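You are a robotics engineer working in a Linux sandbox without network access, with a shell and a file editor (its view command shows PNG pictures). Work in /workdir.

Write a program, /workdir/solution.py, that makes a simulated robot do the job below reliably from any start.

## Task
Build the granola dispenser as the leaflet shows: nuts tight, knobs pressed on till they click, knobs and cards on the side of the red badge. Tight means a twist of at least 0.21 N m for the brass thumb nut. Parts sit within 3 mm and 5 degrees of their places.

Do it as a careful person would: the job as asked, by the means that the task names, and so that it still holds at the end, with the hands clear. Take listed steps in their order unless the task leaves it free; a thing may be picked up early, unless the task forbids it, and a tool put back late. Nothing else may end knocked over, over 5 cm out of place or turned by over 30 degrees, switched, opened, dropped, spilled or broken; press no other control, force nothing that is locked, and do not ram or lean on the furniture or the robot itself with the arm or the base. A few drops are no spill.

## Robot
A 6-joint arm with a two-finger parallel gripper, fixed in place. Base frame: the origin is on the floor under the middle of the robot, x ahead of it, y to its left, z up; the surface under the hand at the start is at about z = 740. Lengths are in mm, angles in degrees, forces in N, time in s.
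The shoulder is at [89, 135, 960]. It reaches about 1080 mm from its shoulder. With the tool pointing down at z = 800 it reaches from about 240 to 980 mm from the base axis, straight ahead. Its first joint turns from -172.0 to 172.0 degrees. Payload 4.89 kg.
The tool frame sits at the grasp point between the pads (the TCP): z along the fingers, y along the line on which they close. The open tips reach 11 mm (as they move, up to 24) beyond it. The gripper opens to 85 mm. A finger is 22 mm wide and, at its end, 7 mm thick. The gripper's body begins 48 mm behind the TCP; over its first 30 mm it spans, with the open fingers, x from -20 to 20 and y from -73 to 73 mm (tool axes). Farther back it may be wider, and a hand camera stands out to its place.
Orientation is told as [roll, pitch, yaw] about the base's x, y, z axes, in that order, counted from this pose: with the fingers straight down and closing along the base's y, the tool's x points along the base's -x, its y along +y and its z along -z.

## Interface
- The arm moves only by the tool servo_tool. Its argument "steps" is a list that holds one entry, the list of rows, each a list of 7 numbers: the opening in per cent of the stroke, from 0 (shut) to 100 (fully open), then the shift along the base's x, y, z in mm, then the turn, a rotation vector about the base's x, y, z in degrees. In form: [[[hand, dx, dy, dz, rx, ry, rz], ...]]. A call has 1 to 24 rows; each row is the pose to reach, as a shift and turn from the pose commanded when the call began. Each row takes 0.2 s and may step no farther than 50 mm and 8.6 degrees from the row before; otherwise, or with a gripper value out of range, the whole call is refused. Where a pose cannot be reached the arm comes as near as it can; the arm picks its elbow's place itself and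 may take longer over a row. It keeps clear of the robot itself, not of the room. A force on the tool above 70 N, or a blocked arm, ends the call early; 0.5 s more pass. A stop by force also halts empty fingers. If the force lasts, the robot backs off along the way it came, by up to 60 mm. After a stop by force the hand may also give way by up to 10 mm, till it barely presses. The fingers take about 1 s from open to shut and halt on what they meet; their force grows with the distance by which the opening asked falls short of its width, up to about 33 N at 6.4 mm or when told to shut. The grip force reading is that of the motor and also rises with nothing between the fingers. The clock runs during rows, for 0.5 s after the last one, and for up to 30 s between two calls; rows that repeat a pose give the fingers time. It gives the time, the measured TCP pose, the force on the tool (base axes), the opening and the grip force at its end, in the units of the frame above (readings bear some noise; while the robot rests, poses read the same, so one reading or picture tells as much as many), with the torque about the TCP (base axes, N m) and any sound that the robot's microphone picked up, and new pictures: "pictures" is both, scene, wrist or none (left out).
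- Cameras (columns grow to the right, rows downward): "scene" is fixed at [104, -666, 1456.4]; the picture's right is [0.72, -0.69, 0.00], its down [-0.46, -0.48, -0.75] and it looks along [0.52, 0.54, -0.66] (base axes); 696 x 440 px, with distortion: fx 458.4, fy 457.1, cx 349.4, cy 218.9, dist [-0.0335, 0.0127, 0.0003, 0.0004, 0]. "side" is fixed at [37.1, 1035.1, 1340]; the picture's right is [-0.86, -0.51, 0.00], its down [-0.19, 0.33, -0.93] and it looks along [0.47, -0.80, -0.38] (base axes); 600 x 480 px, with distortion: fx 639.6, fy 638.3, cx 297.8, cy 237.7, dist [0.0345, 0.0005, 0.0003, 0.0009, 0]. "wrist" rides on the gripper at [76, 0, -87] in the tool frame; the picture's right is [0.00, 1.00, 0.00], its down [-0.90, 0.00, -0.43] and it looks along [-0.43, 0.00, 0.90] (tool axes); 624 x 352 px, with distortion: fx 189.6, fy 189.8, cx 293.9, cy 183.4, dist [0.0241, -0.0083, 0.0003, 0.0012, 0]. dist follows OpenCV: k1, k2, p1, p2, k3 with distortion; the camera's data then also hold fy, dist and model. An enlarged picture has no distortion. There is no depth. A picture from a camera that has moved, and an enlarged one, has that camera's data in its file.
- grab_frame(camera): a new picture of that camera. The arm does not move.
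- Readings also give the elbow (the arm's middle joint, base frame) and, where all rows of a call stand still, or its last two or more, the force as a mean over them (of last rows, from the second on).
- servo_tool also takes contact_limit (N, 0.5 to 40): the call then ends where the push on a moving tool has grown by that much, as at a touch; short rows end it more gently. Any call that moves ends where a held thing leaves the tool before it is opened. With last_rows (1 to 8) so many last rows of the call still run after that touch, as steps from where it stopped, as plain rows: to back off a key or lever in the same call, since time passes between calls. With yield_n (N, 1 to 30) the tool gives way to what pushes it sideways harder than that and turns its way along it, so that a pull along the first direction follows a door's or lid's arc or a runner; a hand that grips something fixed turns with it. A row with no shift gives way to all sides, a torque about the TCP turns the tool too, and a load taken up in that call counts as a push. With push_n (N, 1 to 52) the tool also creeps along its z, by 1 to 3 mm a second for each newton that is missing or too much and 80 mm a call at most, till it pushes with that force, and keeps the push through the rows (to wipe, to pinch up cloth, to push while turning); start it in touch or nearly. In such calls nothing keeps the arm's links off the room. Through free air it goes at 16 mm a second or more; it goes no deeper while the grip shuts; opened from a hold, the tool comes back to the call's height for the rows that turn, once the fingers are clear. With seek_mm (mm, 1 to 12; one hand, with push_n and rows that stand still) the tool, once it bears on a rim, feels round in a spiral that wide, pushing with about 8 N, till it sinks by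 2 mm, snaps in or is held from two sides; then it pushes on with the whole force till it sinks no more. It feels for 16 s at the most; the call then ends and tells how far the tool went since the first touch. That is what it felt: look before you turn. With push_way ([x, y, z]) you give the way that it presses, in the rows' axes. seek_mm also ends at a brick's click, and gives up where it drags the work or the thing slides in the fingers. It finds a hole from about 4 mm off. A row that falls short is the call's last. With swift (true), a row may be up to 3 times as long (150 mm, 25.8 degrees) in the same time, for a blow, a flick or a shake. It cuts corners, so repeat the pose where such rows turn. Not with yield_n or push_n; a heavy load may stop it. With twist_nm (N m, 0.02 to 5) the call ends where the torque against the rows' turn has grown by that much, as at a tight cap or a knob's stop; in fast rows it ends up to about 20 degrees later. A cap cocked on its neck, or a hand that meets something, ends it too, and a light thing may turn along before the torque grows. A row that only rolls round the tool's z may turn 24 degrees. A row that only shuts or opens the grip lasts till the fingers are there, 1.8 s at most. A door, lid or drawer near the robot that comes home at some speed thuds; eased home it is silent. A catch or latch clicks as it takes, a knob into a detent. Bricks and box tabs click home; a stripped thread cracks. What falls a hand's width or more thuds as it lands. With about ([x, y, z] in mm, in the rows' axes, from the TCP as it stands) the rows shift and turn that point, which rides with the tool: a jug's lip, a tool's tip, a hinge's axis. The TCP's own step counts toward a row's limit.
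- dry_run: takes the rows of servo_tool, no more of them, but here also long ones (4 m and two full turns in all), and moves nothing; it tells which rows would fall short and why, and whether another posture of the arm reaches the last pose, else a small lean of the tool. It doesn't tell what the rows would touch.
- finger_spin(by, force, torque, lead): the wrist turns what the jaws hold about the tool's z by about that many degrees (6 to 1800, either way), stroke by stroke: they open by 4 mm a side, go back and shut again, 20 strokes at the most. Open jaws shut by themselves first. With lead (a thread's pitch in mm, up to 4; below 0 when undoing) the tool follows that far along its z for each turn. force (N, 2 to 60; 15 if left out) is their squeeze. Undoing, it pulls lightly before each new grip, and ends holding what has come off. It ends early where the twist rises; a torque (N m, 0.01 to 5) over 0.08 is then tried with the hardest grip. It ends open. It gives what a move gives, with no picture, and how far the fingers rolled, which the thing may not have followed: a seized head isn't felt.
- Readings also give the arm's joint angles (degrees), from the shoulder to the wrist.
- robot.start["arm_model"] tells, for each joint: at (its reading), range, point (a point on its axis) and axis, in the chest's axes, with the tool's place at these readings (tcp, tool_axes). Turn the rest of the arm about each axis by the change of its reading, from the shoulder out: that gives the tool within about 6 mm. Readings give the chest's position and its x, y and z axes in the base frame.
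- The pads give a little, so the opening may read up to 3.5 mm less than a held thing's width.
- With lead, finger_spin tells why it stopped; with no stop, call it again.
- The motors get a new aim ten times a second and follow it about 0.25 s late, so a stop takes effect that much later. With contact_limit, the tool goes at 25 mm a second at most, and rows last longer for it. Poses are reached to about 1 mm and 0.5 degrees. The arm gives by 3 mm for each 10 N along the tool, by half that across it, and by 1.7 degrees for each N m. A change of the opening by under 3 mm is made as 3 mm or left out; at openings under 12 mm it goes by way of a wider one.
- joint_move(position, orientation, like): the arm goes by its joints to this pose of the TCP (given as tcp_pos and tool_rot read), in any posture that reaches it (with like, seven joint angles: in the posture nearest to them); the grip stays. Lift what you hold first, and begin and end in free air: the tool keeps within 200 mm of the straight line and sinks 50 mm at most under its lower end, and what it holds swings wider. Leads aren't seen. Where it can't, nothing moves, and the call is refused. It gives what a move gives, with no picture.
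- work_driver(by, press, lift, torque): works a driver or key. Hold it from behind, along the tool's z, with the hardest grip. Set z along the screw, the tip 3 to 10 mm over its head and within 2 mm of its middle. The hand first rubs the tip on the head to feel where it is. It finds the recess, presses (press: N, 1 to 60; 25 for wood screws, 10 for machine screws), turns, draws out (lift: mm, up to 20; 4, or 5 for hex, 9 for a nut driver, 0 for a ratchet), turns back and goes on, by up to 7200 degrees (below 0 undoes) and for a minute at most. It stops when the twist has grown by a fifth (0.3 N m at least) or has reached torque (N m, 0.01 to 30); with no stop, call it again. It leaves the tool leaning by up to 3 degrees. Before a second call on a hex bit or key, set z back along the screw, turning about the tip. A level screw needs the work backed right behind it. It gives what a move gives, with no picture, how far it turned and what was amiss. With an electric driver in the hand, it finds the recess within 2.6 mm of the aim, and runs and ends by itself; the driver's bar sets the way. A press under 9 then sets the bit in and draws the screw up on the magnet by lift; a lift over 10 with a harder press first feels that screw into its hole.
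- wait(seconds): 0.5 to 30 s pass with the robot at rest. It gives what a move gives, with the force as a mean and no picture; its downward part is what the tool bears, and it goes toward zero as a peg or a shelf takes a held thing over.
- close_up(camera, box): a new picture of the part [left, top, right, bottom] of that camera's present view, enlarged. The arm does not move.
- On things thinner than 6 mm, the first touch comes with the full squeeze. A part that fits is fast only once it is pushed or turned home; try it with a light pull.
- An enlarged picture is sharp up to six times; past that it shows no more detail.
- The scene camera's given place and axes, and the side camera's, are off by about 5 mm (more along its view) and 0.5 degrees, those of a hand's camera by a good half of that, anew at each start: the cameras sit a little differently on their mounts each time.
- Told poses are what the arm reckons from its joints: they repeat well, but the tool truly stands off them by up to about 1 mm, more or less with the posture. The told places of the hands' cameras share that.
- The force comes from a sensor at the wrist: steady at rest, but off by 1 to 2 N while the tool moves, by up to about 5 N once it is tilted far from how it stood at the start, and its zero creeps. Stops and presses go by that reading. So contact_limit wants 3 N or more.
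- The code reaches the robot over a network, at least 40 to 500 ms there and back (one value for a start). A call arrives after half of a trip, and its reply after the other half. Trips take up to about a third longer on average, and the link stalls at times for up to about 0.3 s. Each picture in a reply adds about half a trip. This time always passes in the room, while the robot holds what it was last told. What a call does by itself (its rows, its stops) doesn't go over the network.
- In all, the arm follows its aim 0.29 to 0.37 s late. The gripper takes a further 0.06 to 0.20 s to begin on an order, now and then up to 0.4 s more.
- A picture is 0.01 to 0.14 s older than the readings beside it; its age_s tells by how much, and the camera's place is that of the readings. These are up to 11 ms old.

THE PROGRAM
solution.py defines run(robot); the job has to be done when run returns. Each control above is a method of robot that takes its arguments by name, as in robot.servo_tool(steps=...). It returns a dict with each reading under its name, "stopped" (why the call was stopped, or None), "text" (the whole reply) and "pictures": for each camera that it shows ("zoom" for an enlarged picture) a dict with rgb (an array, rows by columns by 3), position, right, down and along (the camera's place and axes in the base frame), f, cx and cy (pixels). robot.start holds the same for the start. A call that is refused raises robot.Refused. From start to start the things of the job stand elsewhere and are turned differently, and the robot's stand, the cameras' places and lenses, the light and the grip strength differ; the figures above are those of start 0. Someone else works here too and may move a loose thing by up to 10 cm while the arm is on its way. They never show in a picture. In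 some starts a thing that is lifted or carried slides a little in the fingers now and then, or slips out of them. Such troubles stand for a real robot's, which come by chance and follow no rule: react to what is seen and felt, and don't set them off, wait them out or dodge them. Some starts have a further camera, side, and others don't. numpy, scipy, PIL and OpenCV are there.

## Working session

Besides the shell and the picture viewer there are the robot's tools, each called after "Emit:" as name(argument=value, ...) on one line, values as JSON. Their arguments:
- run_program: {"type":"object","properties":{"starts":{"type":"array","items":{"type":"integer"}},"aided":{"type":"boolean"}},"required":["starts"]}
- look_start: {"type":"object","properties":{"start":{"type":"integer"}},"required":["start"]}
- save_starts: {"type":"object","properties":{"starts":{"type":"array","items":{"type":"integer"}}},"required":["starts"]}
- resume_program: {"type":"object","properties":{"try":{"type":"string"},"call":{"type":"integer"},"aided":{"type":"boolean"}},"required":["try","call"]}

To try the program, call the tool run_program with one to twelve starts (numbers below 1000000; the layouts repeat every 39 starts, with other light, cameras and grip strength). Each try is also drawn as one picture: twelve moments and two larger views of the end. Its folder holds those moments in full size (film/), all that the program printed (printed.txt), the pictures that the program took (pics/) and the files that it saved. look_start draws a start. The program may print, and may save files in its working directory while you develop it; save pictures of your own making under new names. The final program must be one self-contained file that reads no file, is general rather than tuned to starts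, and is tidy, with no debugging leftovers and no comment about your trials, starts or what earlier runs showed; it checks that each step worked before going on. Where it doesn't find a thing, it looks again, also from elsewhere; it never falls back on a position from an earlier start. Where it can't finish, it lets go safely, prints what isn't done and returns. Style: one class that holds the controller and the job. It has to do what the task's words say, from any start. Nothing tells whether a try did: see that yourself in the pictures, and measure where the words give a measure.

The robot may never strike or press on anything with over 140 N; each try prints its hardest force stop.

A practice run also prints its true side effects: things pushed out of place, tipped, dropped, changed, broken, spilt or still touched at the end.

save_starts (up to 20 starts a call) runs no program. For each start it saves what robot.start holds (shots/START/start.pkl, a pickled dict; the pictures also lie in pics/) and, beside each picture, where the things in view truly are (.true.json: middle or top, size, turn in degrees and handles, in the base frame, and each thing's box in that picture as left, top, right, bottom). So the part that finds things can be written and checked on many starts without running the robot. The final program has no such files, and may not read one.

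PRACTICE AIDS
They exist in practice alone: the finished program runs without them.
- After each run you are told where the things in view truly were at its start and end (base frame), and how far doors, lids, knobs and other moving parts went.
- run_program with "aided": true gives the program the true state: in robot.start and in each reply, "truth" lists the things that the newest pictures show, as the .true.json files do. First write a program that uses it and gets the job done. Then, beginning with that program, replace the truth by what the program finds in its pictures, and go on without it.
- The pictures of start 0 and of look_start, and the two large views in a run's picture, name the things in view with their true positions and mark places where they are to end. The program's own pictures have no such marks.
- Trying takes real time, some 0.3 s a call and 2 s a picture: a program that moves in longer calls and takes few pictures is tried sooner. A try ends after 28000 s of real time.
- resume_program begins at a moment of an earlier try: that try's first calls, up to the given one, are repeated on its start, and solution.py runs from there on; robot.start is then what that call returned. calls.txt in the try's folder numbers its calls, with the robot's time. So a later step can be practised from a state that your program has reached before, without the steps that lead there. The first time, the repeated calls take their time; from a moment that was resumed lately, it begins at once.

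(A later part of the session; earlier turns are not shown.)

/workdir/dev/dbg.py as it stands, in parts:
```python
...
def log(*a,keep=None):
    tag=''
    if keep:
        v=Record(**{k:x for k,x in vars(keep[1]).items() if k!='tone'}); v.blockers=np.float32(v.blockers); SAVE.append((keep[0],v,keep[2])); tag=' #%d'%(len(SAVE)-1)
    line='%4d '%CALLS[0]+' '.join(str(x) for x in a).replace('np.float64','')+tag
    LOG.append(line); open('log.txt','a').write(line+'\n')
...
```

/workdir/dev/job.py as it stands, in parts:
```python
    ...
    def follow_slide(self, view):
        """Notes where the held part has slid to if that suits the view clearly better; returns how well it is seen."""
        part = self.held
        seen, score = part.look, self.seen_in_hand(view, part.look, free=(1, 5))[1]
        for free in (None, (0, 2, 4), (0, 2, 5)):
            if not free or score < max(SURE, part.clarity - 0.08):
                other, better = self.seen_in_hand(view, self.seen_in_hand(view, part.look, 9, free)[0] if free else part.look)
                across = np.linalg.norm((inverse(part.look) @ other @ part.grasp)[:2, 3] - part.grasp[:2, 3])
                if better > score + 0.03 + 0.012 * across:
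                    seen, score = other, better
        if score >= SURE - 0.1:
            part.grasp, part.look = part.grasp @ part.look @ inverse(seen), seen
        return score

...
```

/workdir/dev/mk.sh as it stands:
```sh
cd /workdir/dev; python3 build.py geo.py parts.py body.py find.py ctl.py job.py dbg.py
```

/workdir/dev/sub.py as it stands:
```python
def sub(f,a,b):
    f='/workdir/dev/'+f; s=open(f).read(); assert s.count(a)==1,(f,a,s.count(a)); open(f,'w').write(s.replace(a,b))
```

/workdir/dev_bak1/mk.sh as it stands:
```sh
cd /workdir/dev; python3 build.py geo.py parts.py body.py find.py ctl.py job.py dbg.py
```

```bash
cd /workdir/dev; python3 - <<'E'
from sub import sub
sub('job.py','score + 0.03 + 0.012 * across:','score + min(0.04 + 0.03 * across, 0.16):')
E
sh mk.sh; python3 ih3.py 037 042 043 2>&1 | tail -50; python3 - <<'E'
import glob,re,collections,numpy as np
for r in ('037','042','043'):
  for f in glob.glob('/workdir/runs/%s_*/log.txt'%r):
    kind=None;z=None;L=open(f).readlines()
    for i,l in enumerate(L):
        m=re.search(r'TAKE (\w+)',l)
        if m: kind=m.group(1); z=None
        m=re.search(r' short \[(.*?)\]',l)
        if m: z=float(m.group(1).split()[2]); k=i
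        if z is not None and ('checkpoint' in l or 'TROUBLE' in l):
            if z>1.7 and z<12 and kind!='knob': print(f.split('/')[-2],kind,re.sub(' +',' ',L[k][5:].strip()+L[k+1][5:75].rstrip()))
            z=None
E
```

```text
037s10 nut 2 #29 [ 1. -1. -0.9] [-1.9 -1.9 0. ] 0.90/0.84
037s10 hopper 2 #152 [-0. -0. -0.] [ 0. 0. -0.] 0.43/0.54
037s12 chute 2 #52 [-0.1 -0. -6.5] [0.1 0. 0. ] 0.71/0.82
037s12 knob 2 #101 [ 1.3 -0.1 -0.9] [-0. -2.1 -0. ] 0.76/0.90
037s12 seal 2 #126 [-18.1 0.1 14.6] [ 0.1 -21.4 0.5] 0.48/0.87
037s12 seal 2 #142 [-0.7 0.2 3.4] [-4.7 -0. -0.2] 0.91/0.59
037s12 seal 2 #147 [ 0.1 -0. -3.3] [ 0. 0.4 -0.1] 0.87/0.88
037s16 housing 2 #56 [-0.1 -0.2 -4.2] [-0.7 0. 0.1] 0.73/0.76
037s8 nut 2 #22 [ 0.3 -0.1 -5.6] [0. 0.1 0. ] 0.83/0.89
037s8 hopper 3 #141 [-0.2 -0.3 -3.3] [-0.4 -0. -0.1] 0.57/0.65
042s39 nut 2 #29 [ 1. -0. -0.3] [ 0. -2.7 0. ] 0.91/0.82
042s42 bridge 3 #16 [-0.3 -0. -5.3] [0. 0.1 0.1] 0.80/0.82
042s42 chute 2 #53 [ 0.1 0.4 -2.9] [ 1.6 0. -0.3] 0.57/0.76
042s42 chute 3 #59 [-0.1 0.2 0.8] [ 0.7 0. -0. ] 0.81/0.76
042s42 wheel 2 #89 [0.1 0.6 0.8] [ 2.6 -0. -0.1] 0.66/0.68
042s43 nut 2 #39 [0.8 0.5 0.2] [ 1.7 -3. -0. ] 0.91/0.82
042s44 nut 2 #22 [-0.3 -0.4 -0.9] [-2.3 2.3 0. ] 0.84/0.91
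042s50 nut 2 #34 [ 1.1 -0.1 -0.2] [-0. -3. 0.] 0.90/0.85
042s50 knob 2 #109 [-0.2 -1.8 1.2] [-0.2 -0. 0. ] 0.87/0.82
042s50 knob 3 #110 [ 0.1 1.7 -1.1] [0.4 0. 0. ] 0.82/0.82
042s58 nut 2 #38 [ 1.2 -0.7 -0.7] [-1.2 -2.1 0. ] 0.86/0.82
043s41 chute 2 #52 [ 0. 0. -0.] [ 0. -0. -0.] 0.44/0.70
043s48 knob 2 #118 [0.8 0.3 1.3] [ 0.9 -1.7 -0. ] 0.77/0.67
043s56 housing 3 #78 [-0. 0.2 -4.3] [ 0.1 -0. 0. ] 0.81/0.78
043s56 seal 2 #125 [-0. -0.1 -2.5] [-0. -0. -0.1] 0.86/0.90
043s91 nut 2 #27 [ 0. 0. -4.6] [-1.1 1.9 0.1] 0.80/0.84
043s91 housing 2 #73 [ 0.8 0.1 -9.8] [-0. 0.1 -0.2] 0.70/0.81
043s94 seal 2 #135 [-0.1 0.8 -1.1] [ 2.4 0.1 -0.1] 0.85/0.82
043s97 nut 2 #29 [-0.1 -0.1 1.1] [-1.3 -2.3 0. ] 0.91/0.82
037_start14 wheel short [0.22 0.73 2.05] [0.6 0.5 1.1] measure wheel moved [-0.42 1.44 0. ] r[0. 0. 0.] 0.7 #83
037_start16 catcher short [ 1.56 -0.32 2.75] [-0.3 -0.1 0.8] measure catcher moved [-1.49 -0. 0. ] r[ 0. 0. -0.19] 0.76
037_start17 lid short [ 0.96 -1.29 7.71] [0. 0.1 0.7]TROUBLE the lid does not go in
037_start17 lid short [ 1.35 -1.4 4.49] [-0.1 -0.5 -0.4]TROUBLE the lid does not go in
037_start17 lid short [ 0.66 -0.6 4.97] [0.9 0.1 0.5]TROUBLE the lid does not go in
037_start17 lid short [ 0.92 -0.9 4.32] [-0.1 -0.5 1. ]TROUBLE the lid does not go in
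037_start17 lid short [ 0.92 -1.48 5.17] [ 0.7 -0.2 0.8]TROUBLE the lid does not go in
037_start17 lid short [ 0.48 -1.47 5.46] [-0.1 0.3 1. ]TROUBLE the lid does not go in
037_start17 lid short [ 1.26 -1.26 5.17] [ 0.7 -0.1 0.1]TROUBLE the lid does not go in
037_start17 lid short [ 0.67 -0.89 5.05] [0.4 0.9 1.1]TROUBLE the lid does not go in
037_start17 lid short [ 0.8 -1.66 7.91] [-0.4 -0.1 0.9]TROUBLE the lid does not go in
042_start39 seal short [-0.01 -0.56 1.98] [ 1. -0. -0.3] measure seal moved [0.51 0.42 0. ] r[ 0. 0. -0.18] 0.88 #121
042_start44 wheel short [ 0.51 -0.03 1.74] [-0.31 -0.9 1.5 ] measure wheel moved [-0.33 0.62 0. ] r[0. 0. 0.] 0.67 #87
042_start41 seal short [ 1.6 -0.1 2.45] [-0.51 -0.39 -0.2 ] measure seal moved [-1.19 0.98 0. ] r[ 0. 0. -1.49] 0.47 #1
042_start41 hopper short [0.29 0.02 3.04] [-0.21 -0.4 1.1 ] measure hopper moved [ 0.01 -0.36 0. ] r[0. 0. 0.08] 0.59 #16
043_start94 wheel short [-0.54 0.07 1.84] [0.5 0.4 0.8] measure wheel moved [0.9 0.83 0. ] r[0. 0. 0.] 0.68 #87
043_start94 seal short [-0.25 0.22 1.85] [-0.9 0.6 -0.4] measure seal moved [-1.27 0.49 0. ] r[ 0. 0. -0.28] 0.43 #1
043_start91 wheel short [-0.15 0.04 1.88] [0.61 0.69 0.5 ] measure wheel moved [-0.67 1.16 0. ] r[0. 0. 0.] 0.6 #124
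043_start91 card short [0.36 0.18 3.01] [0.91 1.19 0.8 ] measure card moved [1.54 0.35 0. ] r[0. 0. 0.28] 0.86 #210
043_start85 wheel short [-0.95 0.29 2.77] [-1.62 -1.48 1.6 ] measure wheel moved [-0.34 1.3 0. ] r[0. 0. 0.] 0.63 #92
043_start84 wheel short [1.24 1.38 3.4 ] [-0.3 0.4 1. ] measure wheel moved [1.62 3.05 0. ] r[0. 0. 0.] 0.6 #87
```

```bash
cd /workdir/dev; python3 - <<'E'
from sub import sub
sub('job.py','score + min(0.04 + 0.03 * across, 0.16):','score + 0.04 + 0.05 * np.sqrt(across):')
E
sh mk.sh; python3 ih3.py 037 042 043 2>&1 | grep -v nut | tail -50; ls RESUME EXP.py DROP 2>&1 | cut -c1-60; cat find.py
```

```text
037s10 hopper 2 #152 [-0. -0. -0.] [ 0. 0. -0.] 0.43/0.54
037s12 chute 2 #52 [-0.1 -0. -6.5] [0.1 0. 0. ] 0.71/0.82
037s12 knob 2 #101 [ 1.3 -0.1 -0.9] [-0. -2.1 -0. ] 0.76/0.90
037s12 seal 2 #126 [0. 0. 0.] [0. 0. 0.] 0.32/0.87
037s12 seal 2 #142 [-0.7 0.2 3.4] [-4.7 -0. -0.2] 0.91/0.59
037s12 seal 2 #147 [ 0.1 -0. -3.3] [ 0. 0.4 -0.1] 0.87/0.88
037s16 housing 2 #56 [-0.1 -0.2 -4.2] [-0.7 0. 0.1] 0.73/0.76
037s8 hopper 3 #141 [-0.2 -0.3 -3.3] [-0.4 -0. -0.1] 0.57/0.65
042s42 bridge 3 #16 [-0.3 -0. -5.3] [0. 0.1 0.1] 0.80/0.82
042s42 chute 2 #53 [ 0.1 0.4 -2.9] [ 1.6 0. -0.3] 0.57/0.76
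042s42 chute 3 #59 [-0.1 0.2 0.8] [ 0.7 0. -0. ] 0.81/0.76
042s42 wheel 2 #89 [0.1 0.6 0.8] [ 2.6 -0. -0.1] 0.66/0.68
042s50 knob 2 #109 [-0.2 -1.8 1.2] [-0.2 -0. 0. ] 0.87/0.82
042s50 knob 3 #110 [ 0.1 1.7 -1.1] [0.4 0. 0. ] 0.82/0.82
043s41 chute 2 #52 [ 0. 0. -0.] [ 0. -0. -0.] 0.44/0.70
043s48 knob 2 #118 [0.8 0.3 1.3] [ 0.9 -1.7 -0. ] 0.77/0.67
043s56 housing 3 #78 [-0. 0.2 -4.3] [ 0.1 -0. 0. ] 0.81/0.78
043s56 seal 2 #125 [-0. -0.1 -2.5] [-0. -0. -0.1] 0.86/0.90
043s91 housing 2 #73 [ 0.8 0.1 -9.8] [-0. 0.1 -0.2] 0.70/0.81
043s94 seal 2 #135 [-0.1 0.8 -1.1] [ 2.4 0.1 -0.1] 0.85/0.82
ls: cannot access 'RESUME': No such file or directory
ls: cannot access 'EXP.py': No such file or directory
ls: cannot access 'DROP': No such file or directory
from body import *


# ---------------------------------------------------------------- finding things on the table

CELL, LAYER, BINS, RIM = 2.5, 4, 8, 60
PLAN_CORNER, PLAN_SIZE = (250, -900), (362, 720)


def slopes(view):
    """How fast and in which direction the picture changes at each pixel, and what its grain accounts for."""
    grey = view.tone.mean(2, keepdims=True)
    planes = np.dstack([grey, view.tone - grey])
    gx, gy = (cv2.Sobel(planes, -1, *order) / 8 for order in ((1, 0), (0, 1)))
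    xx, xy, yy = (gx * gx).sum(2), (gx * gy).sum(2), (gy * gy).sum(2)
    slope = np.sqrt(xx + yy)
    return slope, np.arctan2(2 * xy, xx - yy) / 2, 0.6 + 2.5 * np.percentile(slope, 30)


def edge_rays(view):
    """For each pixel on an edge: its ray, the ray one pixel further along the edge, and how clear the edge is."""
    slope, angle, floor = slopes(view)
    pixels = np.dstack(np.meshgrid(np.arange(view.size[0]), np.arange(view.size[1])))
    across = np.dstack([np.cos(angle), np.sin(angle)])
    keep = (slope > 0.6 * floor) & (slope >= sample(slope, pixels + across)) & (slope >= sample(slope, pixels - across))
    if view.taken is not None:
        keep &= view.taken == 0
    order = np.argsort(slope[keep])
    slope, pixels, across = slope[keep][order], pixels[keep][order], across[keep][order]
    return rays_of(view, pixels), rays_of(view, pixels + across @ [[0, 1], [-1, 0]]), slope ** 2 / (slope ** 2 + floor ** 2)


def rays_of(view, pixels):
    return np.c_[(pixels - view.c) / view.f, np.ones(len(pixels))] @ view.T[:3, :3].T


def landing(view, rays, height):
    """Where these rays meet the level at that height."""
    return view.T[:2, 3] + rays[:, :2] * (height - view.T[2, 3]) / np.minimum(rays[:, 2:], -0.05)


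def edge_layer(views, rays, height, corner, size):
    """A plan of the level at this height: for each direction, how well the views agree on an edge in each cell."""
    total, count = np.zeros((*size, BINS), np.float32), np.zeros(size, np.float32)
    for view, (first, second, strength) in zip(views, rays):
        frame = (landing(view, rays_of(view, np.array([(0, 0), (1, 0), (1, 1), (0, 1)]) * view.size), height) - corner) / CELL
        low, high = (np.clip(end, 0, size).astype(int) for end in (frame.min(0), frame.max(0)))
        if (high - low).min() < 3:
            continue
        seen = cv2.fillConvexPoly(np.zeros(high - low, np.float32), np.int32(frame - low)[:, ::-1].copy(), 1)
        at = landing(view, first, height)
        along = landing(view, second, height) - at
        cell = np.rint((at - corner) / CELL).astype(int) - low
        keep = ((cell >= 0) & (cell < high - low)).all(1)
        direction = np.arctan2(along[keep, 1], along[keep, 0]) * BINS / np.pi
        marks = np.zeros((*seen.shape, BINS), np.float32)
        for step in (-0.3, 0.3):
            marks[(*cell[keep].T, np.rint(direction + step).astype(int) % BINS)] = strength[keep]
        window = np.s_[low[0]:high[0], low[1]:high[1]]
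        total[window] += 0.35 * marks + 0.65 * cv2.dilate(marks, np.ones((3, 3)))
        count[window] += seen
    total /= np.maximum(count, min(len(views), 1.5))[..., None]
    total -= cv2.blur(total.mean(2), (5, 5))[..., None]
    return np.ascontiguousarray((100 * total).astype(np.int16).transpose(2, 0, 1))


def edge_volume(views, corner, size, height):
    """The plans of all levels up to this height, with a rim round them, by direction, level and cell."""
    rays = [edge_rays(view) for view in views]
    return np.stack([edge_layer(views, rays, corner[2] + z, corner[:2] - RIM * CELL, np.add(size, 2 * RIM))
                     for z in np.arange(0, height + LAYER, LAYER)], 1)


def template(s):
    """Points (x, y, z, direction) on the shape's more or less level edges as seen from above."""
    pieces = visible_pieces(s, Z * 3000, length=6)
    pieces = pieces[abs(unit(pieces[:, 1] - pieces[:, 0])[:, 2]) < 0.55]
    pieces = pieces[np.linspace(0, len(pieces) - 1, min(len(pieces), 72)).astype(int)]
    along = pieces[:, 1] - pieces[:, 0]
    return np.c_[pieces.mean(1), np.arctan2(along[:, 1], along[:, 0])]


def candidates(s, period, volume, corner, allowed, count):
    """The scores and poses, on the allowed levels and cells, at which the plans best show this shape."""
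    points, (levels, *size) = template(s), allowed.shape
    radius = np.linalg.norm(points[:, :2], axis=1).max()
    yaws = np.arange(0, period or 1, np.degrees(1.3 * CELL / radius))
    best, which = np.zeros(allowed.shape, np.int16), np.zeros(allowed.shape, np.int16)
    for index, yaw in enumerate(yaws):
        total = np.zeros_like(best)
        steps = np.rint(apply(pose(yaw=yaw), points[:, :3]) / (CELL, CELL, LAYER)).astype(int) + (RIM, RIM, 0)
        for (i, j, k), direction in zip(steps.tolist(), np.rint((points[:, 3] + np.radians(yaw)) * BINS / np.pi).astype(int) % BINS):
            total += volume[direction, k:k + levels, i:i + size[0], j:j + size[1]]
        which[total > best] = index
        np.maximum(best, total, out=best)
    level, best = (allowed * best).argmax(0), np.float32((allowed * best).max(0) / 100 / len(points))
    peaks = np.argwhere((best == cv2.dilate(best, np.ones((9, 9)))) & (best > 0.15))
    return [(best[i, j], pose(*corner + (CELL * i, CELL * j, LAYER * level[i, j]), yaws[which[level[i, j], i, j]]))
            for i, j in peaks[np.argsort(-best[tuple(peaks.T)])[:count]]]


def tint_of(rgb):
    """Colours as logarithms: brightness, red over green and green over blue."""
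    return np.log(np.asarray(rgb, np.float32) + 8) @ np.array([[1 / 3, 1, 0], [1 / 3, -1, 1], [1 / 3, 0, -1]], np.float32)


def bare_masks(views):
    """For each view, where it shows bare table: wide smooth stretches of the commonest light colour."""
    tints = [tint_of(cv2.blur(view.rgb, (5, 5))) for view in views]
    some = np.vstack([tint[::8, ::8].reshape(-1, 3) for tint in tints])
    table = np.median(some[some[:, 0] >= np.percentile(some[:, 0], 55)], axis=0)
    masks = []
    for view, tint in zip(views, tints):
        slope, _, floor = slopes(view)
        plain = (slope < floor) & ((abs(tint - table)[..., 1:].max(2) < 0.1) | (view.rgb.max(2) > 250))
        _, label, stats, _ = cv2.connectedComponentsWithStats(cv2.erode(np.uint8(plain), np.ones((3, 3))), connectivity=4)
        masks.append(cv2.dilate(np.uint8((label > 0) & (stats[label, cv2.CC_STAT_AREA] > 5000)), np.ones((5, 5))))
    return masks


def showing(views, point, count=4):
    """The nearest views that have this point in them."""
    seeing = [view for view in views if inside(view, project(view, point), 10)]
    return sorted(seeing, key=lambda view: np.linalg.norm(view.T[:3, 3] - point))[:count]


def tints_at(points, views):
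    """The colours that the views show at these points, against the light parts of each picture."""
    found = [np.zeros((0, 3))]
    for view in views if len(points) else ():
        pixels = project(view, points)
        all_over = tint_of(view.rgb[::12, ::12].reshape(-1, 3))
        table = np.median(all_over[all_over[:, 0] >= np.percentile(all_over[:, 0], 70)], axis=0)
        found.append((tint_of(sample(view.rgb, pixels)) - table)[inside(view, pixels)])
    return np.vstack(found)


def colour_share(colour, points, views):
    tints = tints_at(points, views)
    return ((tints > colour[0]) & (tints < colour[1])).all(1).sum() / max(len(tints), 1)


def pocket_merit(T, views):
    """How much the front of a hopper in this pose looks like its pocket, which is beige."""
    points = [(x, y, 76) for x in range(-28, 29, 8) for y in (-52, -50, -48)] + [(x, -50, z) for x in (-29.5, 29.5) for z in (82, 90, 97)]
    warmth = tints_at(apply(T, points), views)[:, 1:].sum(1)
    return np.clip(warmth, -0.05, 0.15).sum() / max(len(warmth), 20) + 0.1 * fit(pocket_shape(), T, views, 1.0, (1,))[1]


def facing(name, T, views):
    """T turned so that the badge, the orange card or the pocket is in front, and how well the colours suit it."""
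    if name == 'hopper':
        T = max((T @ pose(yaw=yaw) for yaw in FOUR), key=lambda T: pocket_merit(T, views))
    options = [T, T @ pose(yaw=180)] if name in ('stand', 'holder') else [T]
    shares = [max(colour_share(colour, apply(T, points), views) for colour, points in KIT[name][1]) for T in options]
    return options[np.argmax(shares)], max(shares)


def examine(name, T, views):
    """A candidate's pose, refined, and its merit; the merit is 0 if its colours or edges are wrong."""
    views = showing(views, apply(T, Z * KINDS[name].boxes[0][3] / 2))
    if facing(name, T, views)[1] < 0.15:
        return T, 0.0
    T, score = fit(KINDS[name].shape, T, views, 4, FLAT if KINDS[name].period else (0, 1), 4)
    T, share = facing(name, T, views)
    return T, (score + 0.2 * share) * (score > 0.25 and share > 0.25)


def overlap(one, other):
    return gaps(moved_balls(one.T, part_balls(one.kind)), boxes_of([other])).min() < -4 or \
        np.linalg.norm(one.T[:3, 3] - other.T[:3, 3]) < 22


def detect(views, wanted, corner, allowed):
    """Finds up to so many standing things of each wanted kind on the allowed cells."""
    volume, options = edge_volume(views, corner, allowed.shape, STUD_TOP), []
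    for name, count in wanted.items():
        for score, T in candidates(KINDS[name].shape, KINDS[name].period, volume, corner, allowed[None], count + 20):
            T, merit = examine(name, T, views)
            if merit and score + merit > 0.68:
                options.append(thing_of(name, T, merit=score + merit))
    found = []
    for thing in sorted(options, key=lambda thing: -thing.merit):
        if sum(other.kind == thing.kind for other in found) < wanted[thing.kind] and \
                not any(overlap(thing, other) or overlap(other, thing) for other in found):
            found.append(thing)
    return found


def discount(view, known):
    """Tells the view what these things hide, and which of its edges are theirs."""
    view.blockers = np.concatenate([apply(view.hand, view.fingers)] + [apply(t.T, t.shape.faces) for t in known])
    view.taken = np.zeros(view.size[::-1], np.uint8)
    for thing in known:
        ends = project(view, visible_pieces(placed(thing.shape, thing.T), view.T[:3, 3], view.blockers))
        width = 3 * view.f[0] / np.linalg.norm(view.T[:3, 3] - thing.T[:3, 3])
        cv2.polylines(view.taken, list(np.int32(np.rint(ends))), False, 1, int(2 + width))
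    return view


def colour_on(thing, T, views):
    """The share of the thing's colour on what the views show of it in this pose."""
    skin, faces = apply(T, skin_of(thing.shape)), apply(T, thing.shape.faces)
    return np.mean([colour_share(thing.colour, skin[~hidden(skin, view.T[:3, 3], np.concatenate([faces, view.blockers]))], [view])
                    for view in views])


def lying(thing, views, corner, allowed, floor, hunches=()):
    """The poses, standing or fallen, in which the views may show this thing, the likeliest first."""
    form, period, options, found = thing.shape, KINDS[thing.kind].period, [], []
    lies = [(laid(form, tilt, spin), 360 if tilt % 180 else min(period, 90))
            for tilt in (range(0, 181, 15) if KINDS[thing.kind].pinches else (0,)) for spin in range(0, period or 1, 90)]
    height = max(corners_of(form, lie)[:, 2].max() for lie, _ in lies) + LAYER * len(allowed)
    volume = edge_volume(views, corner, allowed.shape[1:], height)
    for lie, turns in lies:
        options += [(score + 0.1 * (lie[2, 2] > 0.99), T @ lie)
                    for score, T in candidates(placed(form, lie), turns, volume, corner, allowed, 4)]
    for T in [*hunches] + [T for _, T in sorted(options, key=lambda option: -option[0])]:
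        seeing = showing(views, middle_of(form, T))
        if len(found) < 24 and seeing and colour_on(thing, T, seeing) > 0.12:
            T, share = fit_lying(form, fit_lying(form, T, seeing, 4, FLAT, 5)[0], seeing, 3, range(6), 5)
            colour, sunk = colour_on(thing, T, seeing), max(0, floor - 1.5 - corners_of(form, T)[:, 2].min())
            found.append(Record(T=T, share=share, colour=colour, merit=proof(form, T, seeing) * min(1, 2 * colour) / (1 + sunk / 4)))
    return sorted(found, key=lambda option: -option.merit)


def print_amount(T, views):
    """How much print the views show where a card in this pose has its headline."""
    x, z = np.meshgrid(np.arange(-21, 21, 0.6), np.arange(34, 47, 0.6))
    patches = [sample(view.tone, project(view, apply(T, np.dstack([x, 0 * x + 1.4 * np.sign((view.T - T)[:3, 3] @ T[:3, 1]), z]))))
               for view in views]
    return sum(abs(patch - cv2.blur(patch, (7, 7))).mean() for patch in patches)


def right_way_up(name, T, views, floor):
    """Of the poses that have the same outline as T, the true or the most upright one; exact if it stands on the floor."""
    if name == 'card':
        T = max((T @ turn(Y * a, Z * 26) for a in FOUR), key=lambda T: print_amount(T, views) - print_amount(T @ turn(Y * 180, Z * 26), views))
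    if name == 'wheel':
        T = max((T @ turn(Y * a, Z * AXLE_HEIGHT) for a in range(360)), key=lambda T: T[2, 2])
    if name == 'bridge':
        T = max((T @ turn(X * a, Z * 5) for a in TWO), key=lambda T: T[2, 2])
    if tilt_of(T) < 5 and abs(T[2, 3] - floor) < 2.5:
        T = pose(*T[:2, 3], floor, yaw_of(T))
    return facing(name, T, views)[0] if name in KIT and tilt_of(T) < 12 else T


def plan_points(corner, size, z=0.0):
    return corner + np.dstack([*np.meshgrid(*(CELL * np.arange(n) for n in size), indexing='ij'), np.full(size, z)])


def seen_bare(views, masks, points):
    """Through which of these points some view sees bare table."""
    bare = np.zeros(points.shape[:-1], bool)
    for view, mask in zip(views, masks):
        pixels = project(view, points)
        bare |= inside(view, pixels) & (sample(mask, pixels) > 0)
    return bare


def table_top(bare):
    """The cells within the outline of the widest bare stretch."""
    _, label, stats, _ = cv2.connectedComponentsWithStats(np.uint8(bare))
    widest = label == 1 + np.argmax(stats[1:, cv2.CC_STAT_AREA])
    return cv2.fillConvexPoly(np.zeros(bare.shape, np.uint8), cv2.convexHull(cv2.findNonZero(np.uint8(widest))), 1) > 0


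def grown(cells, margin):
    return cv2.dilate(np.uint8(cells), np.ones((1 + 2 * round(margin / CELL),) * 2)) > 0


def find_leaflet(free, corner, near):
    """The leaflet on its easel, which faces this point, told by its foot: taken cells with free ones before and beside them."""
    offsets = plan_points(np.array([-250, -250, 0]), (201, 201))[::2, ::2]
    cells, found = plan_points(corner, free.shape)[::2, ::2], []
    for yaw in range(360):
        x, y = apply(pose(yaw=-yaw), offsets).transpose(2, 0, 1)[:2]
        under, before = (abs(x) < 208) & (abs(y - 24) < 20), (abs(x) < 208) & (abs(y + 6) < 10)
        beside = (abs(abs(x) - 226) < 14) & (abs(y - 24) < 20)
        kernel = before / before.sum() + beside / beside.sum() / 2 - 1.5 * under / under.sum()
        allowed = (np.linalg.norm(cells - near, axis=2) < 450) & ((cells - near) @ pose(yaw=yaw)[:3, 1] > 0)
        score = cv2.filter2D(np.float32(free[::2, ::2]), -1, kernel, borderType=cv2.BORDER_REPLICATE) * allowed
        found.append((score.max(), pose(*cells.reshape(-1, 3)[score.argmax()], yaw)))
    score, T = max(found, key=lambda item: item[0])
    log('leaflet', round(score, 2), fmt(T))  # dev
    return [thing_of('easel', T), thing_of('leaflet', T @ pose(0, 12, 4) @ turn(X * 60))] if score > 0.6 else []


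def covered(things, corner, size, margin, above=-np.inf):
    """The cells that lie under these things (what of them reaches above that height) or within the margin of them."""
    cover = np.zeros(size, np.uint8)
    for thing in things:
        for hx, hy, foot, top, x, y in thing.boxes:
            box = apply(thing.T, list(itertools.product((x - hx, x + hx), (y - hy, y + hy), (foot, top))))
            if box[:, 2].max() > above:
                cv2.fillConvexPoly(cover, cv2.convexHull(np.int32(np.rint((box - corner) / CELL))[:, 1::-1].copy()), 1)
    return grown(cover, margin)


def strangers(views, masks, unexplained, corner):
    """Boxes round whatever else stands on the table, as high as the views leave room for."""
    _, label, stats, _ = cv2.connectedComponentsWithStats(cv2.morphologyEx(np.uint8(unexplained), cv2.MORPH_OPEN, np.ones((9, 9))))
    found = []
    for index in range(1, len(stats)):
        points = corner + CELL * np.pad(np.argwhere(label == index), ((0, 0), (0, 1)))
        columns = points[::1 + len(points) // 400] + np.arange(10, 290, 20)[:, None, None] * Z
        heights = 10 + 20 * np.cumprod(~seen_bare(views, masks, columns), axis=0).sum(0)
        (x, y), size, yaw = cv2.minAreaRect(np.float32(points[:, :2]))
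        found.append(thing_of('stranger', pose(x, y, corner[2], yaw), boxes=[(size[0] / 2, size[1] / 2, 0, np.percentile(heights, 75), 0, 0)]))
    return found
```

Emit:
run_program(starts=[20,21,22,23,24,25,26,27,28])

```text
start 20: the program ran to its end; ended at 813 s after 428 calls; force stops 0; side effects: none; picture: runs/044_start20/film.png
truly, at the start (base frame, mm): crumb catcher middle [449.0, -190.0, 748.0], turned -138.0 degrees; wooden bridge middle [527.0, -267.0, 745.0], turned 40.0 degrees; dispenser chute middle [768.0, -2.0, 758.0], turned -38.0 degrees; wheel housing middle [851.0, -95.0, 770.0], turned -127.0 degrees; hopper seal middle [909.0, -43.0, 747.0], turned -135.0 degrees; clear hopper middle [796.0, -225.0, 792.0], turned -151.0 degrees; hopper lid middle [947.0, -138.0, 754.0], turned 139.0 degrees; paddle wheel middle [686.0, -147.0, 759.0], turned -147.0 degrees; orange granola card middle [200.0, -462.0, 771.0], turned -135.0 degrees; dispenser chute middle [256.0, -584.0, 758.0], turned 95.0 degrees; wheel housing middle [409.0, -511.0, 770.0], turned 86.0 degrees; hopper seal middle [162.0, -627.0, 747.0], turned -67.0 degrees; clear hopper middle [700.0, -627.0, 792.0], turned -46.0 degrees; hopper lid middle [378.0, -650.0, 754.0], turned 179.0 degrees; paddle wheel middle [325.0, -344.0, 759.0], turned -141.0 degrees; teal muesli card middle [231.0, -493.0, 771.0], turned -135.0 degrees
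truly, at the end (base frame, mm): crumb catcher middle [449.0, -190.0, 748.0], turned -138.0 degrees; wooden bridge middle [527.0, -267.0, 745.0], turned 40.0 degrees; dispenser chute middle [768.0, -2.0, 758.0], turned -38.0 degrees; wheel housing middle [851.0, -95.0, 770.0], turned -127.0 degrees; hopper seal middle [909.0, -43.0, 747.0], turned -135.0 degrees; clear hopper middle [796.0, -225.0, 792.0], turned -151.0 degrees; hopper lid middle [947.0, -138.0, 754.0], turned 139.0 degrees; paddle wheel middle [686.0, -147.0, 759.0], turned -147.0 degrees; orange granola card middle [200.0, -462.0, 771.0], turned -135.0 degrees; dispenser chute middle [256.0, -584.0, 758.0], turned 95.0 degrees; wheel housing middle [409.0, -511.0, 770.0], turned 86.0 degrees; hopper seal middle [162.0, -627.0, 747.0], turned -67.0 degrees; clear hopper middle [700.0, -627.0, 792.0], turned -46.0 degrees; hopper lid middle [378.0, -650.0, 754.0], turned 179.0 degrees; paddle wheel middle [325.0, -344.0, 759.0], turned -141.0 degrees; teal muesli card middle [231.0, -493.0, 771.0], turned -135.0 degrees
Stopped: the seal is not to be found.
Not done: catcher, bridge, left nut, right nut, left chute, right chute, left housing, right housing, left wheel, right wheel, left knob, right knob, left seal, right seal, left hopper, right hopper, left card, right card, left lid, right lid.

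start 21: the program ran to its end; ended at 623 s after 348 calls; force stops 0; side effects: none; picture: runs/044_start21/film.png
truly, at the start (base frame, mm): crumb catcher middle [454.0, -260.0, 748.0], turned 30.0 degrees; wooden bridge middle [545.0, -334.0, 745.0], turned -138.0 degrees; dispenser chute middle [738.0, -200.0, 758.0], turned -140.0 degrees; wheel housing middle [798.0, -118.0, 770.0], turned -19.0 degrees; hopper seal middle [911.0, -69.0, 747.0], turned 81.0 degrees; clear hopper middle [806.0, -293.0, 792.0], turned -118.0 degrees; hopper lid middle [903.0, -210.0, 754.0], turned -140.0 degrees; paddle wheel middle [636.0, -161.0, 759.0], turned -134.0 degrees; orange granola card middle [175.0, -569.0, 771.0], turned -141.0 degrees; dispenser chute middle [331.0, -556.0, 758.0], turned 81.0 degrees; wheel housing middle [258.0, -731.0, 770.0], turned 82.0 degrees; hopper seal middle [478.0, -583.0, 747.0], turned -101.0 degrees; clear hopper middle [641.0, -637.0, 792.0], turned -41.0 degrees; hopper lid middle [395.0, -803.0, 754.0], turned -122.0 degrees; paddle wheel middle [373.0, -441.0, 759.0], turned -115.0 degrees; teal muesli card middle [203.0, -603.0, 771.0], turned -141.0 degrees
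truly, at the end (base frame, mm): crumb catcher middle [454.0, -260.0, 748.0], turned 30.0 degrees; wooden bridge middle [545.0, -334.0, 745.0], turned -138.0 degrees; dispenser chute middle [738.0, -200.0, 758.0], turned -140.0 degrees; wheel housing middle [798.0, -118.0, 770.0], turned -19.0 degrees; hopper seal middle [911.0, -69.0, 747.0], turned 81.0 degrees; clear hopper middle [806.0, -293.0, 792.0], turned -118.0 degrees; hopper lid middle [903.0, -210.0, 754.0], turned -140.0 degrees; paddle wheel middle [636.0, -161.0, 759.0], turned -134.0 degrees; orange granola card middle [175.0, -569.0, 771.0], turned -141.0 degrees; dispenser chute middle [331.0, -556.0, 758.0], turned 81.0 degrees; wheel housing middle [258.0, -731.0, 770.0], turned 82.0 degrees; hopper seal middle [478.0, -583.0, 747.0], turned -101.0 degrees; clear hopper middle [641.0, -637.0, 792.0], turned -41.0 degrees; hopper lid middle [395.0, -803.0, 754.0], turned -122.0 degrees; paddle wheel middle [373.0, -441.0, 759.0], turned -115.0 degrees; teal muesli card middle [203.0, -603.0, 771.0], turned -141.0 degrees
Stopped: the holder is not to be found.
Not done: catcher, bridge, left nut, right nut, left chute, right chute, left housing, right housing, left wheel, right wheel, left knob, right knob, left seal, right seal, left hopper, right hopper, left card, right card, left lid, right lid.

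start 22: the program ran to its end; ended at 1550 s after 659 calls; force stops 0; side effects: none; picture: runs/044_start22/film.png
truly, at the start (base frame, mm): crumb catcher middle [580.0, -94.0, 748.0], turned -91.0 degrees; wooden bridge middle [675.0, -78.0, 745.0], turned -94.0 degrees; dispenser chute middle [567.0, 303.0, 758.0], turned -54.0 degrees; wheel housing middle [652.0, 211.0, 770.0], turned -76.0 degrees; hopper seal middle [678.0, 313.0, 747.0], turned -106.0 degrees; clear hopper middle [820.0, 108.0, 792.0], turned -101.0 degrees; hopper lid middle [855.0, 248.0, 754.0], turned 33.0 degrees; paddle wheel middle [565.0, 64.0, 759.0], turned -84.0 degrees; orange granola card middle [583.0, -369.0, 771.0], turned -113.0 degrees; dispenser chute middle [762.0, -281.0, 758.0], turned -94.0 degrees; wheel housing middle [767.0, -402.0, 770.0], turned -166.0 degrees; hopper seal middle [848.0, -569.0, 747.0], turned 163.0 degrees; clear hopper middle [992.0, -275.0, 792.0], turned -135.0 degrees; hopper lid middle [886.0, -428.0, 754.0], turned 61.0 degrees; paddle wheel middle [593.0, -276.0, 759.0], turned -84.0 degrees; teal muesli card middle [624.0, -386.0, 771.0], turned -113.0 degrees
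truly, at the end (base frame, mm): crumb catcher middle [795.0, -100.0, 759.0], turned -90.0 degrees; wooden bridge middle [795.0, -100.0, 843.0], turned -90.0 degrees; dispenser chute middle [796.0, -47.0, 844.0], turned -90.0 degrees; wheel housing middle [795.0, -47.0, 885.0], turned -89.0 degrees; hopper seal middle [795.0, -48.0, 917.0], turned -180.0 degrees; clear hopper middle [792.0, -48.0, 964.0], turned -90.0 degrees; hopper lid middle [795.0, -48.0, 1023.0], turned 0.0 degrees; paddle wheel middle [786.0, -47.0, 888.0], turned -89.0 degrees; orange granola card middle [746.0, -49.0, 1014.0], turned -90.0 degrees; dispenser chute middle [796.0, -152.0, 844.0], turned -90.0 degrees; wheel housing middle [795.0, -152.0, 885.0], turned -90.0 degrees; hopper seal middle [795.0, -152.0, 917.0], turned -180.0 degrees; clear hopper middle [791.0, -152.0, 964.0], turned -90.0 degrees; hopper lid middle [795.0, -152.0, 1023.0], turned 90.0 degrees; paddle wheel middle [784.0, -152.0, 888.0], turned -90.0 degrees; teal muesli card middle [747.0, -153.0, 1014.0], turned -90.0 degrees
While fitting the chute: the chute could not be picked up.
While fitting the seal: the seal is not seen in its place.
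The dispenser is built.

start 23: the program ran to its end; ended at 325 s after 163 calls; force stops 0; side effects: none; picture: runs/044_start23/film.png
truly, at the start (base frame, mm): crumb catcher middle [708.0, -23.0, 748.0], turned -88.0 degrees; wooden bridge middle [810.0, -15.0, 745.0], turned -93.0 degrees; dispenser chute middle [947.0, 447.0, 758.0], turned -65.0 degrees; wheel housing middle [869.0, 191.0, 770.0], turned -60.0 degrees; hopper seal middle [773.0, 384.0, 747.0], turned 100.0 degrees; clear hopper middle [997.0, 209.0, 792.0], turned 21.0 degrees; hopper lid middle [1015.0, 344.0, 754.0], turned -88.0 degrees; paddle wheel middle [729.0, 191.0, 759.0], turned -94.0 degrees; orange granola card middle [727.0, -334.0, 771.0], turned -84.0 degrees; dispenser chute middle [1075.0, -295.0, 758.0], turned -94.0 degrees; wheel housing middle [681.0, -460.0, 770.0], turned 91.0 degrees; hopper seal middle [860.0, -444.0, 747.0], turned 29.0 degrees; clear hopper middle [893.0, -235.0, 792.0], turned -110.0 degrees; hopper lid middle [1039.0, -414.0, 754.0], turned 122.0 degrees; paddle wheel middle [733.0, -232.0, 759.0], turned -81.0 degrees; teal muesli card middle [771.0, -330.0, 771.0], turned -84.0 degrees
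truly, at the end (base frame, mm): crumb catcher middle [946.0, 0.0, 759.0], turned -90.0 degrees; wooden bridge middle [945.0, -1.0, 843.0], turned -90.0 degrees; dispenser chute middle [947.0, 447.0, 758.0], turned -65.0 degrees; wheel housing middle [869.0, 191.0, 770.0], turned -60.0 degrees; hopper seal middle [773.0, 384.0, 747.0], turned 100.0 degrees; clear hopper middle [997.0, 209.0, 792.0], turned 21.0 degrees; hopper lid middle [1015.0, 344.0, 754.0], turned -88.0 degrees; paddle wheel middle [729.0, 191.0, 759.0], turned -94.0 degrees; orange granola card middle [727.0, -334.0, 771.0], turned -84.0 degrees; dispenser chute middle [1075.0, -295.0, 758.0], turned -94.0 degrees; wheel housing middle [681.0, -460.0, 770.0], turned 91.0 degrees; hopper seal middle [860.0, -444.0, 747.0], turned 29.0 degrees; clear hopper middle [893.0, -235.0, 792.0], turned -110.0 degrees; hopper lid middle [1039.0, -414.0, 754.0], turned 122.0 degrees; paddle wheel middle [733.0, -232.0, 759.0], turned -81.0 degrees; teal muesli card middle [771.0, -330.0, 771.0], turned -84.0 degrees
Stopped: the nut is out of reach.
Not done: left nut, right nut, left chute, right chute, left housing, right housing, left wheel, right wheel, left knob, right knob, left seal, right seal, left hopper, right hopper, left card, right card, left lid, right lid.

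start 24: the program ran to its end; ended at 308 s after 139 calls; force stops 0; side effects: none; picture: runs/044_start24/film.png
truly, at the start (base frame, mm): crumb catcher middle [520.0, -84.0, 748.0], turned -94.0 degrees; wooden bridge middle [622.0, -44.0, 745.0], turned -87.0 degrees; dispenser chute middle [538.0, 212.0, 758.0], turned -46.0 degrees; wheel housing middle [663.0, 226.0, 770.0], turned -16.0 degrees; hopper seal middle [632.0, 331.0, 747.0], turned -66.0 degrees; clear hopper middle [832.0, 167.0, 792.0], turned -87.0 degrees; hopper lid middle [823.0, 321.0, 754.0], turned -22.0 degrees; paddle wheel middle [550.0, 128.0, 759.0], turned -93.0 degrees; orange granola card middle [571.0, -391.0, 771.0], turned -103.0 degrees; dispenser chute middle [629.0, -303.0, 758.0], turned 101.0 degrees; wheel housing middle [871.0, -174.0, 770.0], turned -56.0 degrees; hopper seal middle [588.0, -512.0, 747.0], turned -39.0 degrees; clear hopper middle [816.0, -277.0, 792.0], turned -92.0 degrees; hopper lid middle [978.0, -395.0, 754.0], turned -88.0 degrees; paddle wheel middle [524.0, -250.0, 759.0], turned -101.0 degrees; teal muesli card middle [614.0, -401.0, 771.0], turned -103.0 degrees
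truly, at the end (base frame, mm): crumb catcher middle [746.0, -50.0, 759.0], turned -91.0 degrees; wooden bridge middle [673.0, -48.0, 753.0], turned -90.0 degrees; dispenser chute middle [538.0, 212.0, 758.0], turned -46.0 degrees; wheel housing middle [663.0, 226.0, 770.0], turned -16.0 degrees; hopper seal middle [632.0, 331.0, 747.0], turned -66.0 degrees; clear hopper middle [832.0, 167.0, 792.0], turned -87.0 degrees; hopper lid middle [823.0, 321.0, 754.0], turned -22.0 degrees; paddle wheel middle [550.0, 128.0, 759.0], turned -93.0 degrees; orange granola card middle [571.0, -391.0, 771.0], turned -103.0 degrees; dispenser chute middle [629.0, -303.0, 758.0], turned 101.0 degrees; wheel housing middle [871.0, -174.0, 770.0], turned -56.0 degrees; hopper seal middle [588.0, -512.0, 747.0], turned -39.0 degrees; clear hopper middle [816.0, -277.0, 792.0], turned -92.0 degrees; hopper lid middle [978.0, -395.0, 754.0], turned -88.0 degrees; paddle wheel middle [524.0, -250.0, 759.0], turned -101.0 degrees; teal muesli card middle [614.0, -401.0, 771.0], turned -103.0 degrees
While fitting the bridge: the bridge slipped out of the fingers.
Stopped: the bridge is out of reach.
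Not done: bridge, left nut, right nut, left chute, right chute, left housing, right housing, left wheel, right wheel, left knob, right knob, left seal, right seal, left hopper, right hopper, left card, right card, left lid, right lid.

start 25: the program ran to its end; ended at 2557 s after 1265 calls; force stops 0; side effects: none; picture: runs/044_start25/film.png
truly, at the start (base frame, mm): crumb catcher middle [514.0, -95.0, 748.0], turned -94.0 degrees; wooden bridge middle [625.0, -32.0, 745.0], turned -92.0 degrees; dispenser chute middle [651.0, 152.0, 758.0], turned -85.0 degrees; wheel housing middle [676.0, 238.0, 770.0], turned -107.0 degrees; hopper seal middle [624.0, 368.0, 747.0], turned -62.0 degrees; clear hopper middle [815.0, 192.0, 792.0], turned -73.0 degrees; hopper lid middle [797.0, 336.0, 754.0], turned -113.0 degrees; paddle wheel middle [529.0, 154.0, 759.0], turned -79.0 degrees; orange granola card middle [491.0, -402.0, 771.0], turned -99.0 degrees; dispenser chute middle [754.0, -235.0, 758.0], turned 89.0 degrees; wheel housing middle [632.0, -327.0, 770.0], turned 130.0 degrees; hopper seal middle [552.0, -558.0, 747.0], turned 36.0 degrees; clear hopper middle [885.0, -207.0, 792.0], turned -114.0 degrees; hopper lid middle [794.0, -374.0, 754.0], turned 55.0 degrees; paddle wheel middle [614.0, -209.0, 759.0], turned -79.0 degrees; teal muesli card middle [534.0, -409.0, 771.0], turned -99.0 degrees
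truly, at the end (base frame, mm): crumb catcher middle [752.0, -48.0, 759.0], turned -94.0 degrees; wooden bridge middle [752.0, -47.0, 843.0], turned -93.0 degrees; dispenser chute middle [749.0, -99.0, 844.0], turned 177.0 degrees; wheel housing middle [755.0, 4.0, 885.0], turned -93.0 degrees; hopper seal middle [754.0, 4.0, 917.0], turned -93.0 degrees; clear hopper middle [750.0, 5.0, 964.0], turned -93.0 degrees; hopper lid middle [754.0, 4.0, 1023.0], turned -93.0 degrees; paddle wheel middle [745.0, 5.0, 888.0], turned -92.0 degrees; orange granola card middle [706.0, 7.0, 1014.0], turned -93.0 degrees; dispenser chute middle [755.0, 4.0, 844.0], turned 87.0 degrees; wheel housing middle [748.0, -98.0, 885.0], turned 88.0 degrees; hopper seal middle [748.0, -99.0, 917.0], turned 88.0 degrees; clear hopper middle [744.0, -99.0, 964.0], turned -92.0 degrees; hopper lid middle [748.0, -99.0, 1023.0], turned 88.0 degrees; paddle wheel middle [737.0, -98.0, 888.0], turned -91.0 degrees; teal muesli card middle [700.0, -98.0, 1014.0], turned -92.0 degrees
While fitting the catcher: the catcher slipped out of the fingers.
While fitting the chute: the chute could not be picked up.
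While fitting the housing: the housing does not go in.
While fitting the housing: the housing does not go in.
While fitting the housing: the housing does not go in.
While fitting the housing: the housing does not go in.
While fitting the housing: the housing does not go in.
While fitting the wheel: the wheel does not go in.
The dispenser is built.

start 26: the program ran to its end; ended at 972 s after 301 calls; force stops 0; side effects: none; picture: runs/044_start26/film.png
truly, at the start (base frame, mm): crumb catcher middle [579.0, -122.0, 748.0], turned -91.0 degrees; wooden bridge middle [677.0, -159.0, 745.0], turned -87.0 degrees; dispenser chute middle [691.0, 124.0, 758.0], turned 178.0 degrees; wheel housing middle [604.0, 133.0, 770.0], turned -38.0 degrees; hopper seal middle [733.0, 270.0, 747.0], turned 7.0 degrees; clear hopper middle [879.0, 77.0, 792.0], turned 143.0 degrees; hopper lid middle [860.0, 226.0, 754.0], turned -31.0 degrees; paddle wheel middle [686.0, 50.0, 759.0], turned -99.0 degrees; orange granola card middle [541.0, -535.0, 771.0], turned -105.0 degrees; dispenser chute middle [788.0, -375.0, 758.0], turned 111.0 degrees; wheel housing middle [992.0, -524.0, 770.0], turned -72.0 degrees; hopper seal middle [710.0, -471.0, 747.0], turned -12.0 degrees; clear hopper middle [1015.0, -400.0, 792.0], turned -127.0 degrees; hopper lid middle [857.0, -491.0, 754.0], turned 112.0 degrees; paddle wheel middle [591.0, -340.0, 759.0], turned -87.0 degrees; teal muesli card middle [584.0, -546.0, 771.0], turned -105.0 degrees
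truly, at the end (base frame, mm): crumb catcher middle [794.0, -148.0, 759.0], turned -91.0 degrees; wooden bridge middle [795.0, -151.0, 843.0], turned -90.0 degrees; dispenser chute middle [795.0, -99.0, 844.0], turned 89.0 degrees; wheel housing middle [795.0, -99.0, 885.0], turned -91.0 degrees; hopper seal middle [733.0, 270.0, 747.0], turned 7.0 degrees; clear hopper middle [879.0, 77.0, 792.0], turned 143.0 degrees; hopper lid middle [860.0, 226.0, 754.0], turned -31.0 degrees; paddle wheel middle [686.0, 50.0, 759.0], turned -99.0 degrees; orange granola card middle [541.0, -535.0, 771.0], turned -105.0 degrees; dispenser chute middle [794.0, -203.0, 844.0], turned 89.0 degrees; wheel housing middle [992.0, -524.0, 770.0], turned -72.0 degrees; hopper seal middle [710.0, -471.0, 747.0], turned -12.0 degrees; clear hopper middle [1015.0, -400.0, 792.0], turned -127.0 degrees; hopper lid middle [857.0, -491.0, 754.0], turned 112.0 degrees; paddle wheel middle [591.0, -340.0, 759.0], turned -87.0 degrees; teal muesli card middle [584.0, -546.0, 771.0], turned -105.0 degrees
While fitting the bridge: the bridge slipped out of the fingers.
While fitting the bridge: the bridge could not be picked up.
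Stopped: the housing is out of reach.
Not done: right housing, left wheel, right wheel, left knob, right knob, left seal, right seal, left hopper, right hopper, left card, right card, left lid, right lid.

start 27: the program ran to its end; ended at 1152 s after 399 calls; force stops 0; side effects: none; picture: runs/044_start27/film.png
truly, at the start (base frame, mm): crumb catcher middle [630.0, -7.0, 748.0], turned -92.0 degrees; wooden bridge middle [723.0, 4.0, 745.0], turned -88.0 degrees; dispenser chute middle [660.0, 367.0, 758.0], turned 176.0 degrees; wheel housing middle [780.0, 219.0, 770.0], turned 41.0 degrees; hopper seal middle [772.0, 405.0, 747.0], turned -139.0 degrees; clear hopper middle [934.0, 218.0, 792.0], turned -105.0 degrees; hopper lid middle [903.0, 354.0, 754.0], turned -147.0 degrees; paddle wheel middle [631.0, 203.0, 759.0], turned -79.0 degrees; orange granola card middle [680.0, -296.0, 771.0], turned -77.0 degrees; dispenser chute middle [769.0, -183.0, 758.0], turned -85.0 degrees; wheel housing middle [656.0, -428.0, 770.0], turned 157.0 degrees; hopper seal middle [1079.0, -228.0, 747.0], turned -48.0 degrees; clear hopper middle [922.0, -212.0, 792.0], turned 165.0 degrees; hopper lid middle [811.0, -371.0, 754.0], turned -88.0 degrees; paddle wheel middle [628.0, -189.0, 759.0], turned -94.0 degrees; teal muesli card middle [723.0, -286.0, 771.0], turned -77.0 degrees
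truly, at the end (base frame, mm): crumb catcher middle [845.0, 0.0, 759.0], turned -90.0 degrees; wooden bridge middle [846.0, 0.0, 843.0], turned -90.0 degrees; dispenser chute middle [846.0, 53.0, 844.0], turned 90.0 degrees; wheel housing middle [846.0, 52.0, 885.0], turned 90.0 degrees; hopper seal middle [846.0, 52.0, 917.0], turned -180.0 degrees; clear hopper middle [934.0, 218.0, 792.0], turned -105.0 degrees; hopper lid middle [903.0, 354.0, 754.0], turned -147.0 degrees; paddle wheel middle [835.0, 53.0, 888.0], turned -90.0 degrees; orange granola card middle [680.0, -296.0, 771.0], turned -77.0 degrees; dispenser chute middle [846.0, -52.0, 844.0], turned 180.0 degrees; wheel housing middle [846.0, -52.0, 885.0], turned 90.0 degrees; hopper seal middle [1079.0, -228.0, 747.0], turned -48.0 degrees; clear hopper middle [922.0, -212.0, 792.0], turned 165.0 degrees; hopper lid middle [811.0, -371.0, 754.0], turned -88.0 degrees; paddle wheel middle [835.0, -52.0, 888.0], turned -90.0 degrees; teal muesli card middle [723.0, -286.0, 771.0], turned -77.0 degrees
Stopped: the seal is out of reach.
Not done: right seal, left hopper, right hopper, left card, right card, left lid, right lid.

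start 28: the program ran to its end; ended at 1766 s after 726 calls; force stops 0; side effects: none; picture: runs/044_start28/film.png
truly, at the start (base frame, mm): crumb catcher middle [511.0, -106.0, 748.0], turned -95.0 degrees; wooden bridge middle [629.0, -98.0, 745.0], turned -90.0 degrees; dispenser chute middle [654.0, 114.0, 758.0], turned 180.0 degrees; wheel housing middle [750.0, 345.0, 770.0], turned 114.0 degrees; hopper seal middle [643.0, 228.0, 747.0], turned 131.0 degrees; clear hopper middle [771.0, 116.0, 792.0], turned -95.0 degrees; hopper lid middle [778.0, 236.0, 754.0], turned -94.0 degrees; paddle wheel middle [531.0, 94.0, 759.0], turned -109.0 degrees; orange granola card middle [510.0, -498.0, 771.0], turned -84.0 degrees; dispenser chute middle [763.0, -300.0, 758.0], turned -5.0 degrees; wheel housing middle [636.0, -416.0, 770.0], turned 4.0 degrees; hopper seal middle [764.0, -423.0, 747.0], turned -172.0 degrees; clear hopper middle [896.0, -301.0, 792.0], turned 68.0 degrees; hopper lid middle [745.0, -600.0, 754.0], turned 66.0 degrees; paddle wheel middle [610.0, -317.0, 759.0], turned -88.0 degrees; teal muesli card middle [553.0, -494.0, 771.0], turned -84.0 degrees
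truly, at the end (base frame, mm): crumb catcher middle [748.0, -101.0, 759.0], turned -91.0 degrees; wooden bridge middle [747.0, -100.0, 843.0], turned -90.0 degrees; dispenser chute middle [747.0, -47.0, 844.0], turned 89.0 degrees; wheel housing middle [748.0, -47.0, 885.0], turned 89.0 degrees; hopper seal middle [748.0, -46.0, 917.0], turned 89.0 degrees; clear hopper middle [744.0, -46.0, 964.0], turned -91.0 degrees; hopper lid middle [748.0, -45.0, 1023.0], turned -91.0 degrees; paddle wheel middle [737.0, -47.0, 888.0], turned -91.0 degrees; orange granola card middle [700.0, -44.0, 1014.0], turned -91.0 degrees; dispenser chute middle [746.0, -152.0, 844.0], turned 0.0 degrees; wheel housing middle [747.0, -152.0, 885.0], turned 90.0 degrees; hopper seal middle [746.0, -151.0, 917.0], turned 180.0 degrees; clear hopper middle [742.0, -151.0, 964.0], turned -90.0 degrees; hopper lid middle [746.0, -150.0, 1023.0], turned 90.0 degrees; paddle wheel middle [737.0, -152.0, 888.0], turned -90.0 degrees; teal muesli card middle [698.0, -150.0, 1014.0], turned -91.0 degrees
While fitting the bridge: the bridge slipped out of the fingers.
While fitting the hopper: the hopper slipped out of the fingers.
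While fitting the hopper: the hopper could not be picked up.
The dispenser is built.
```

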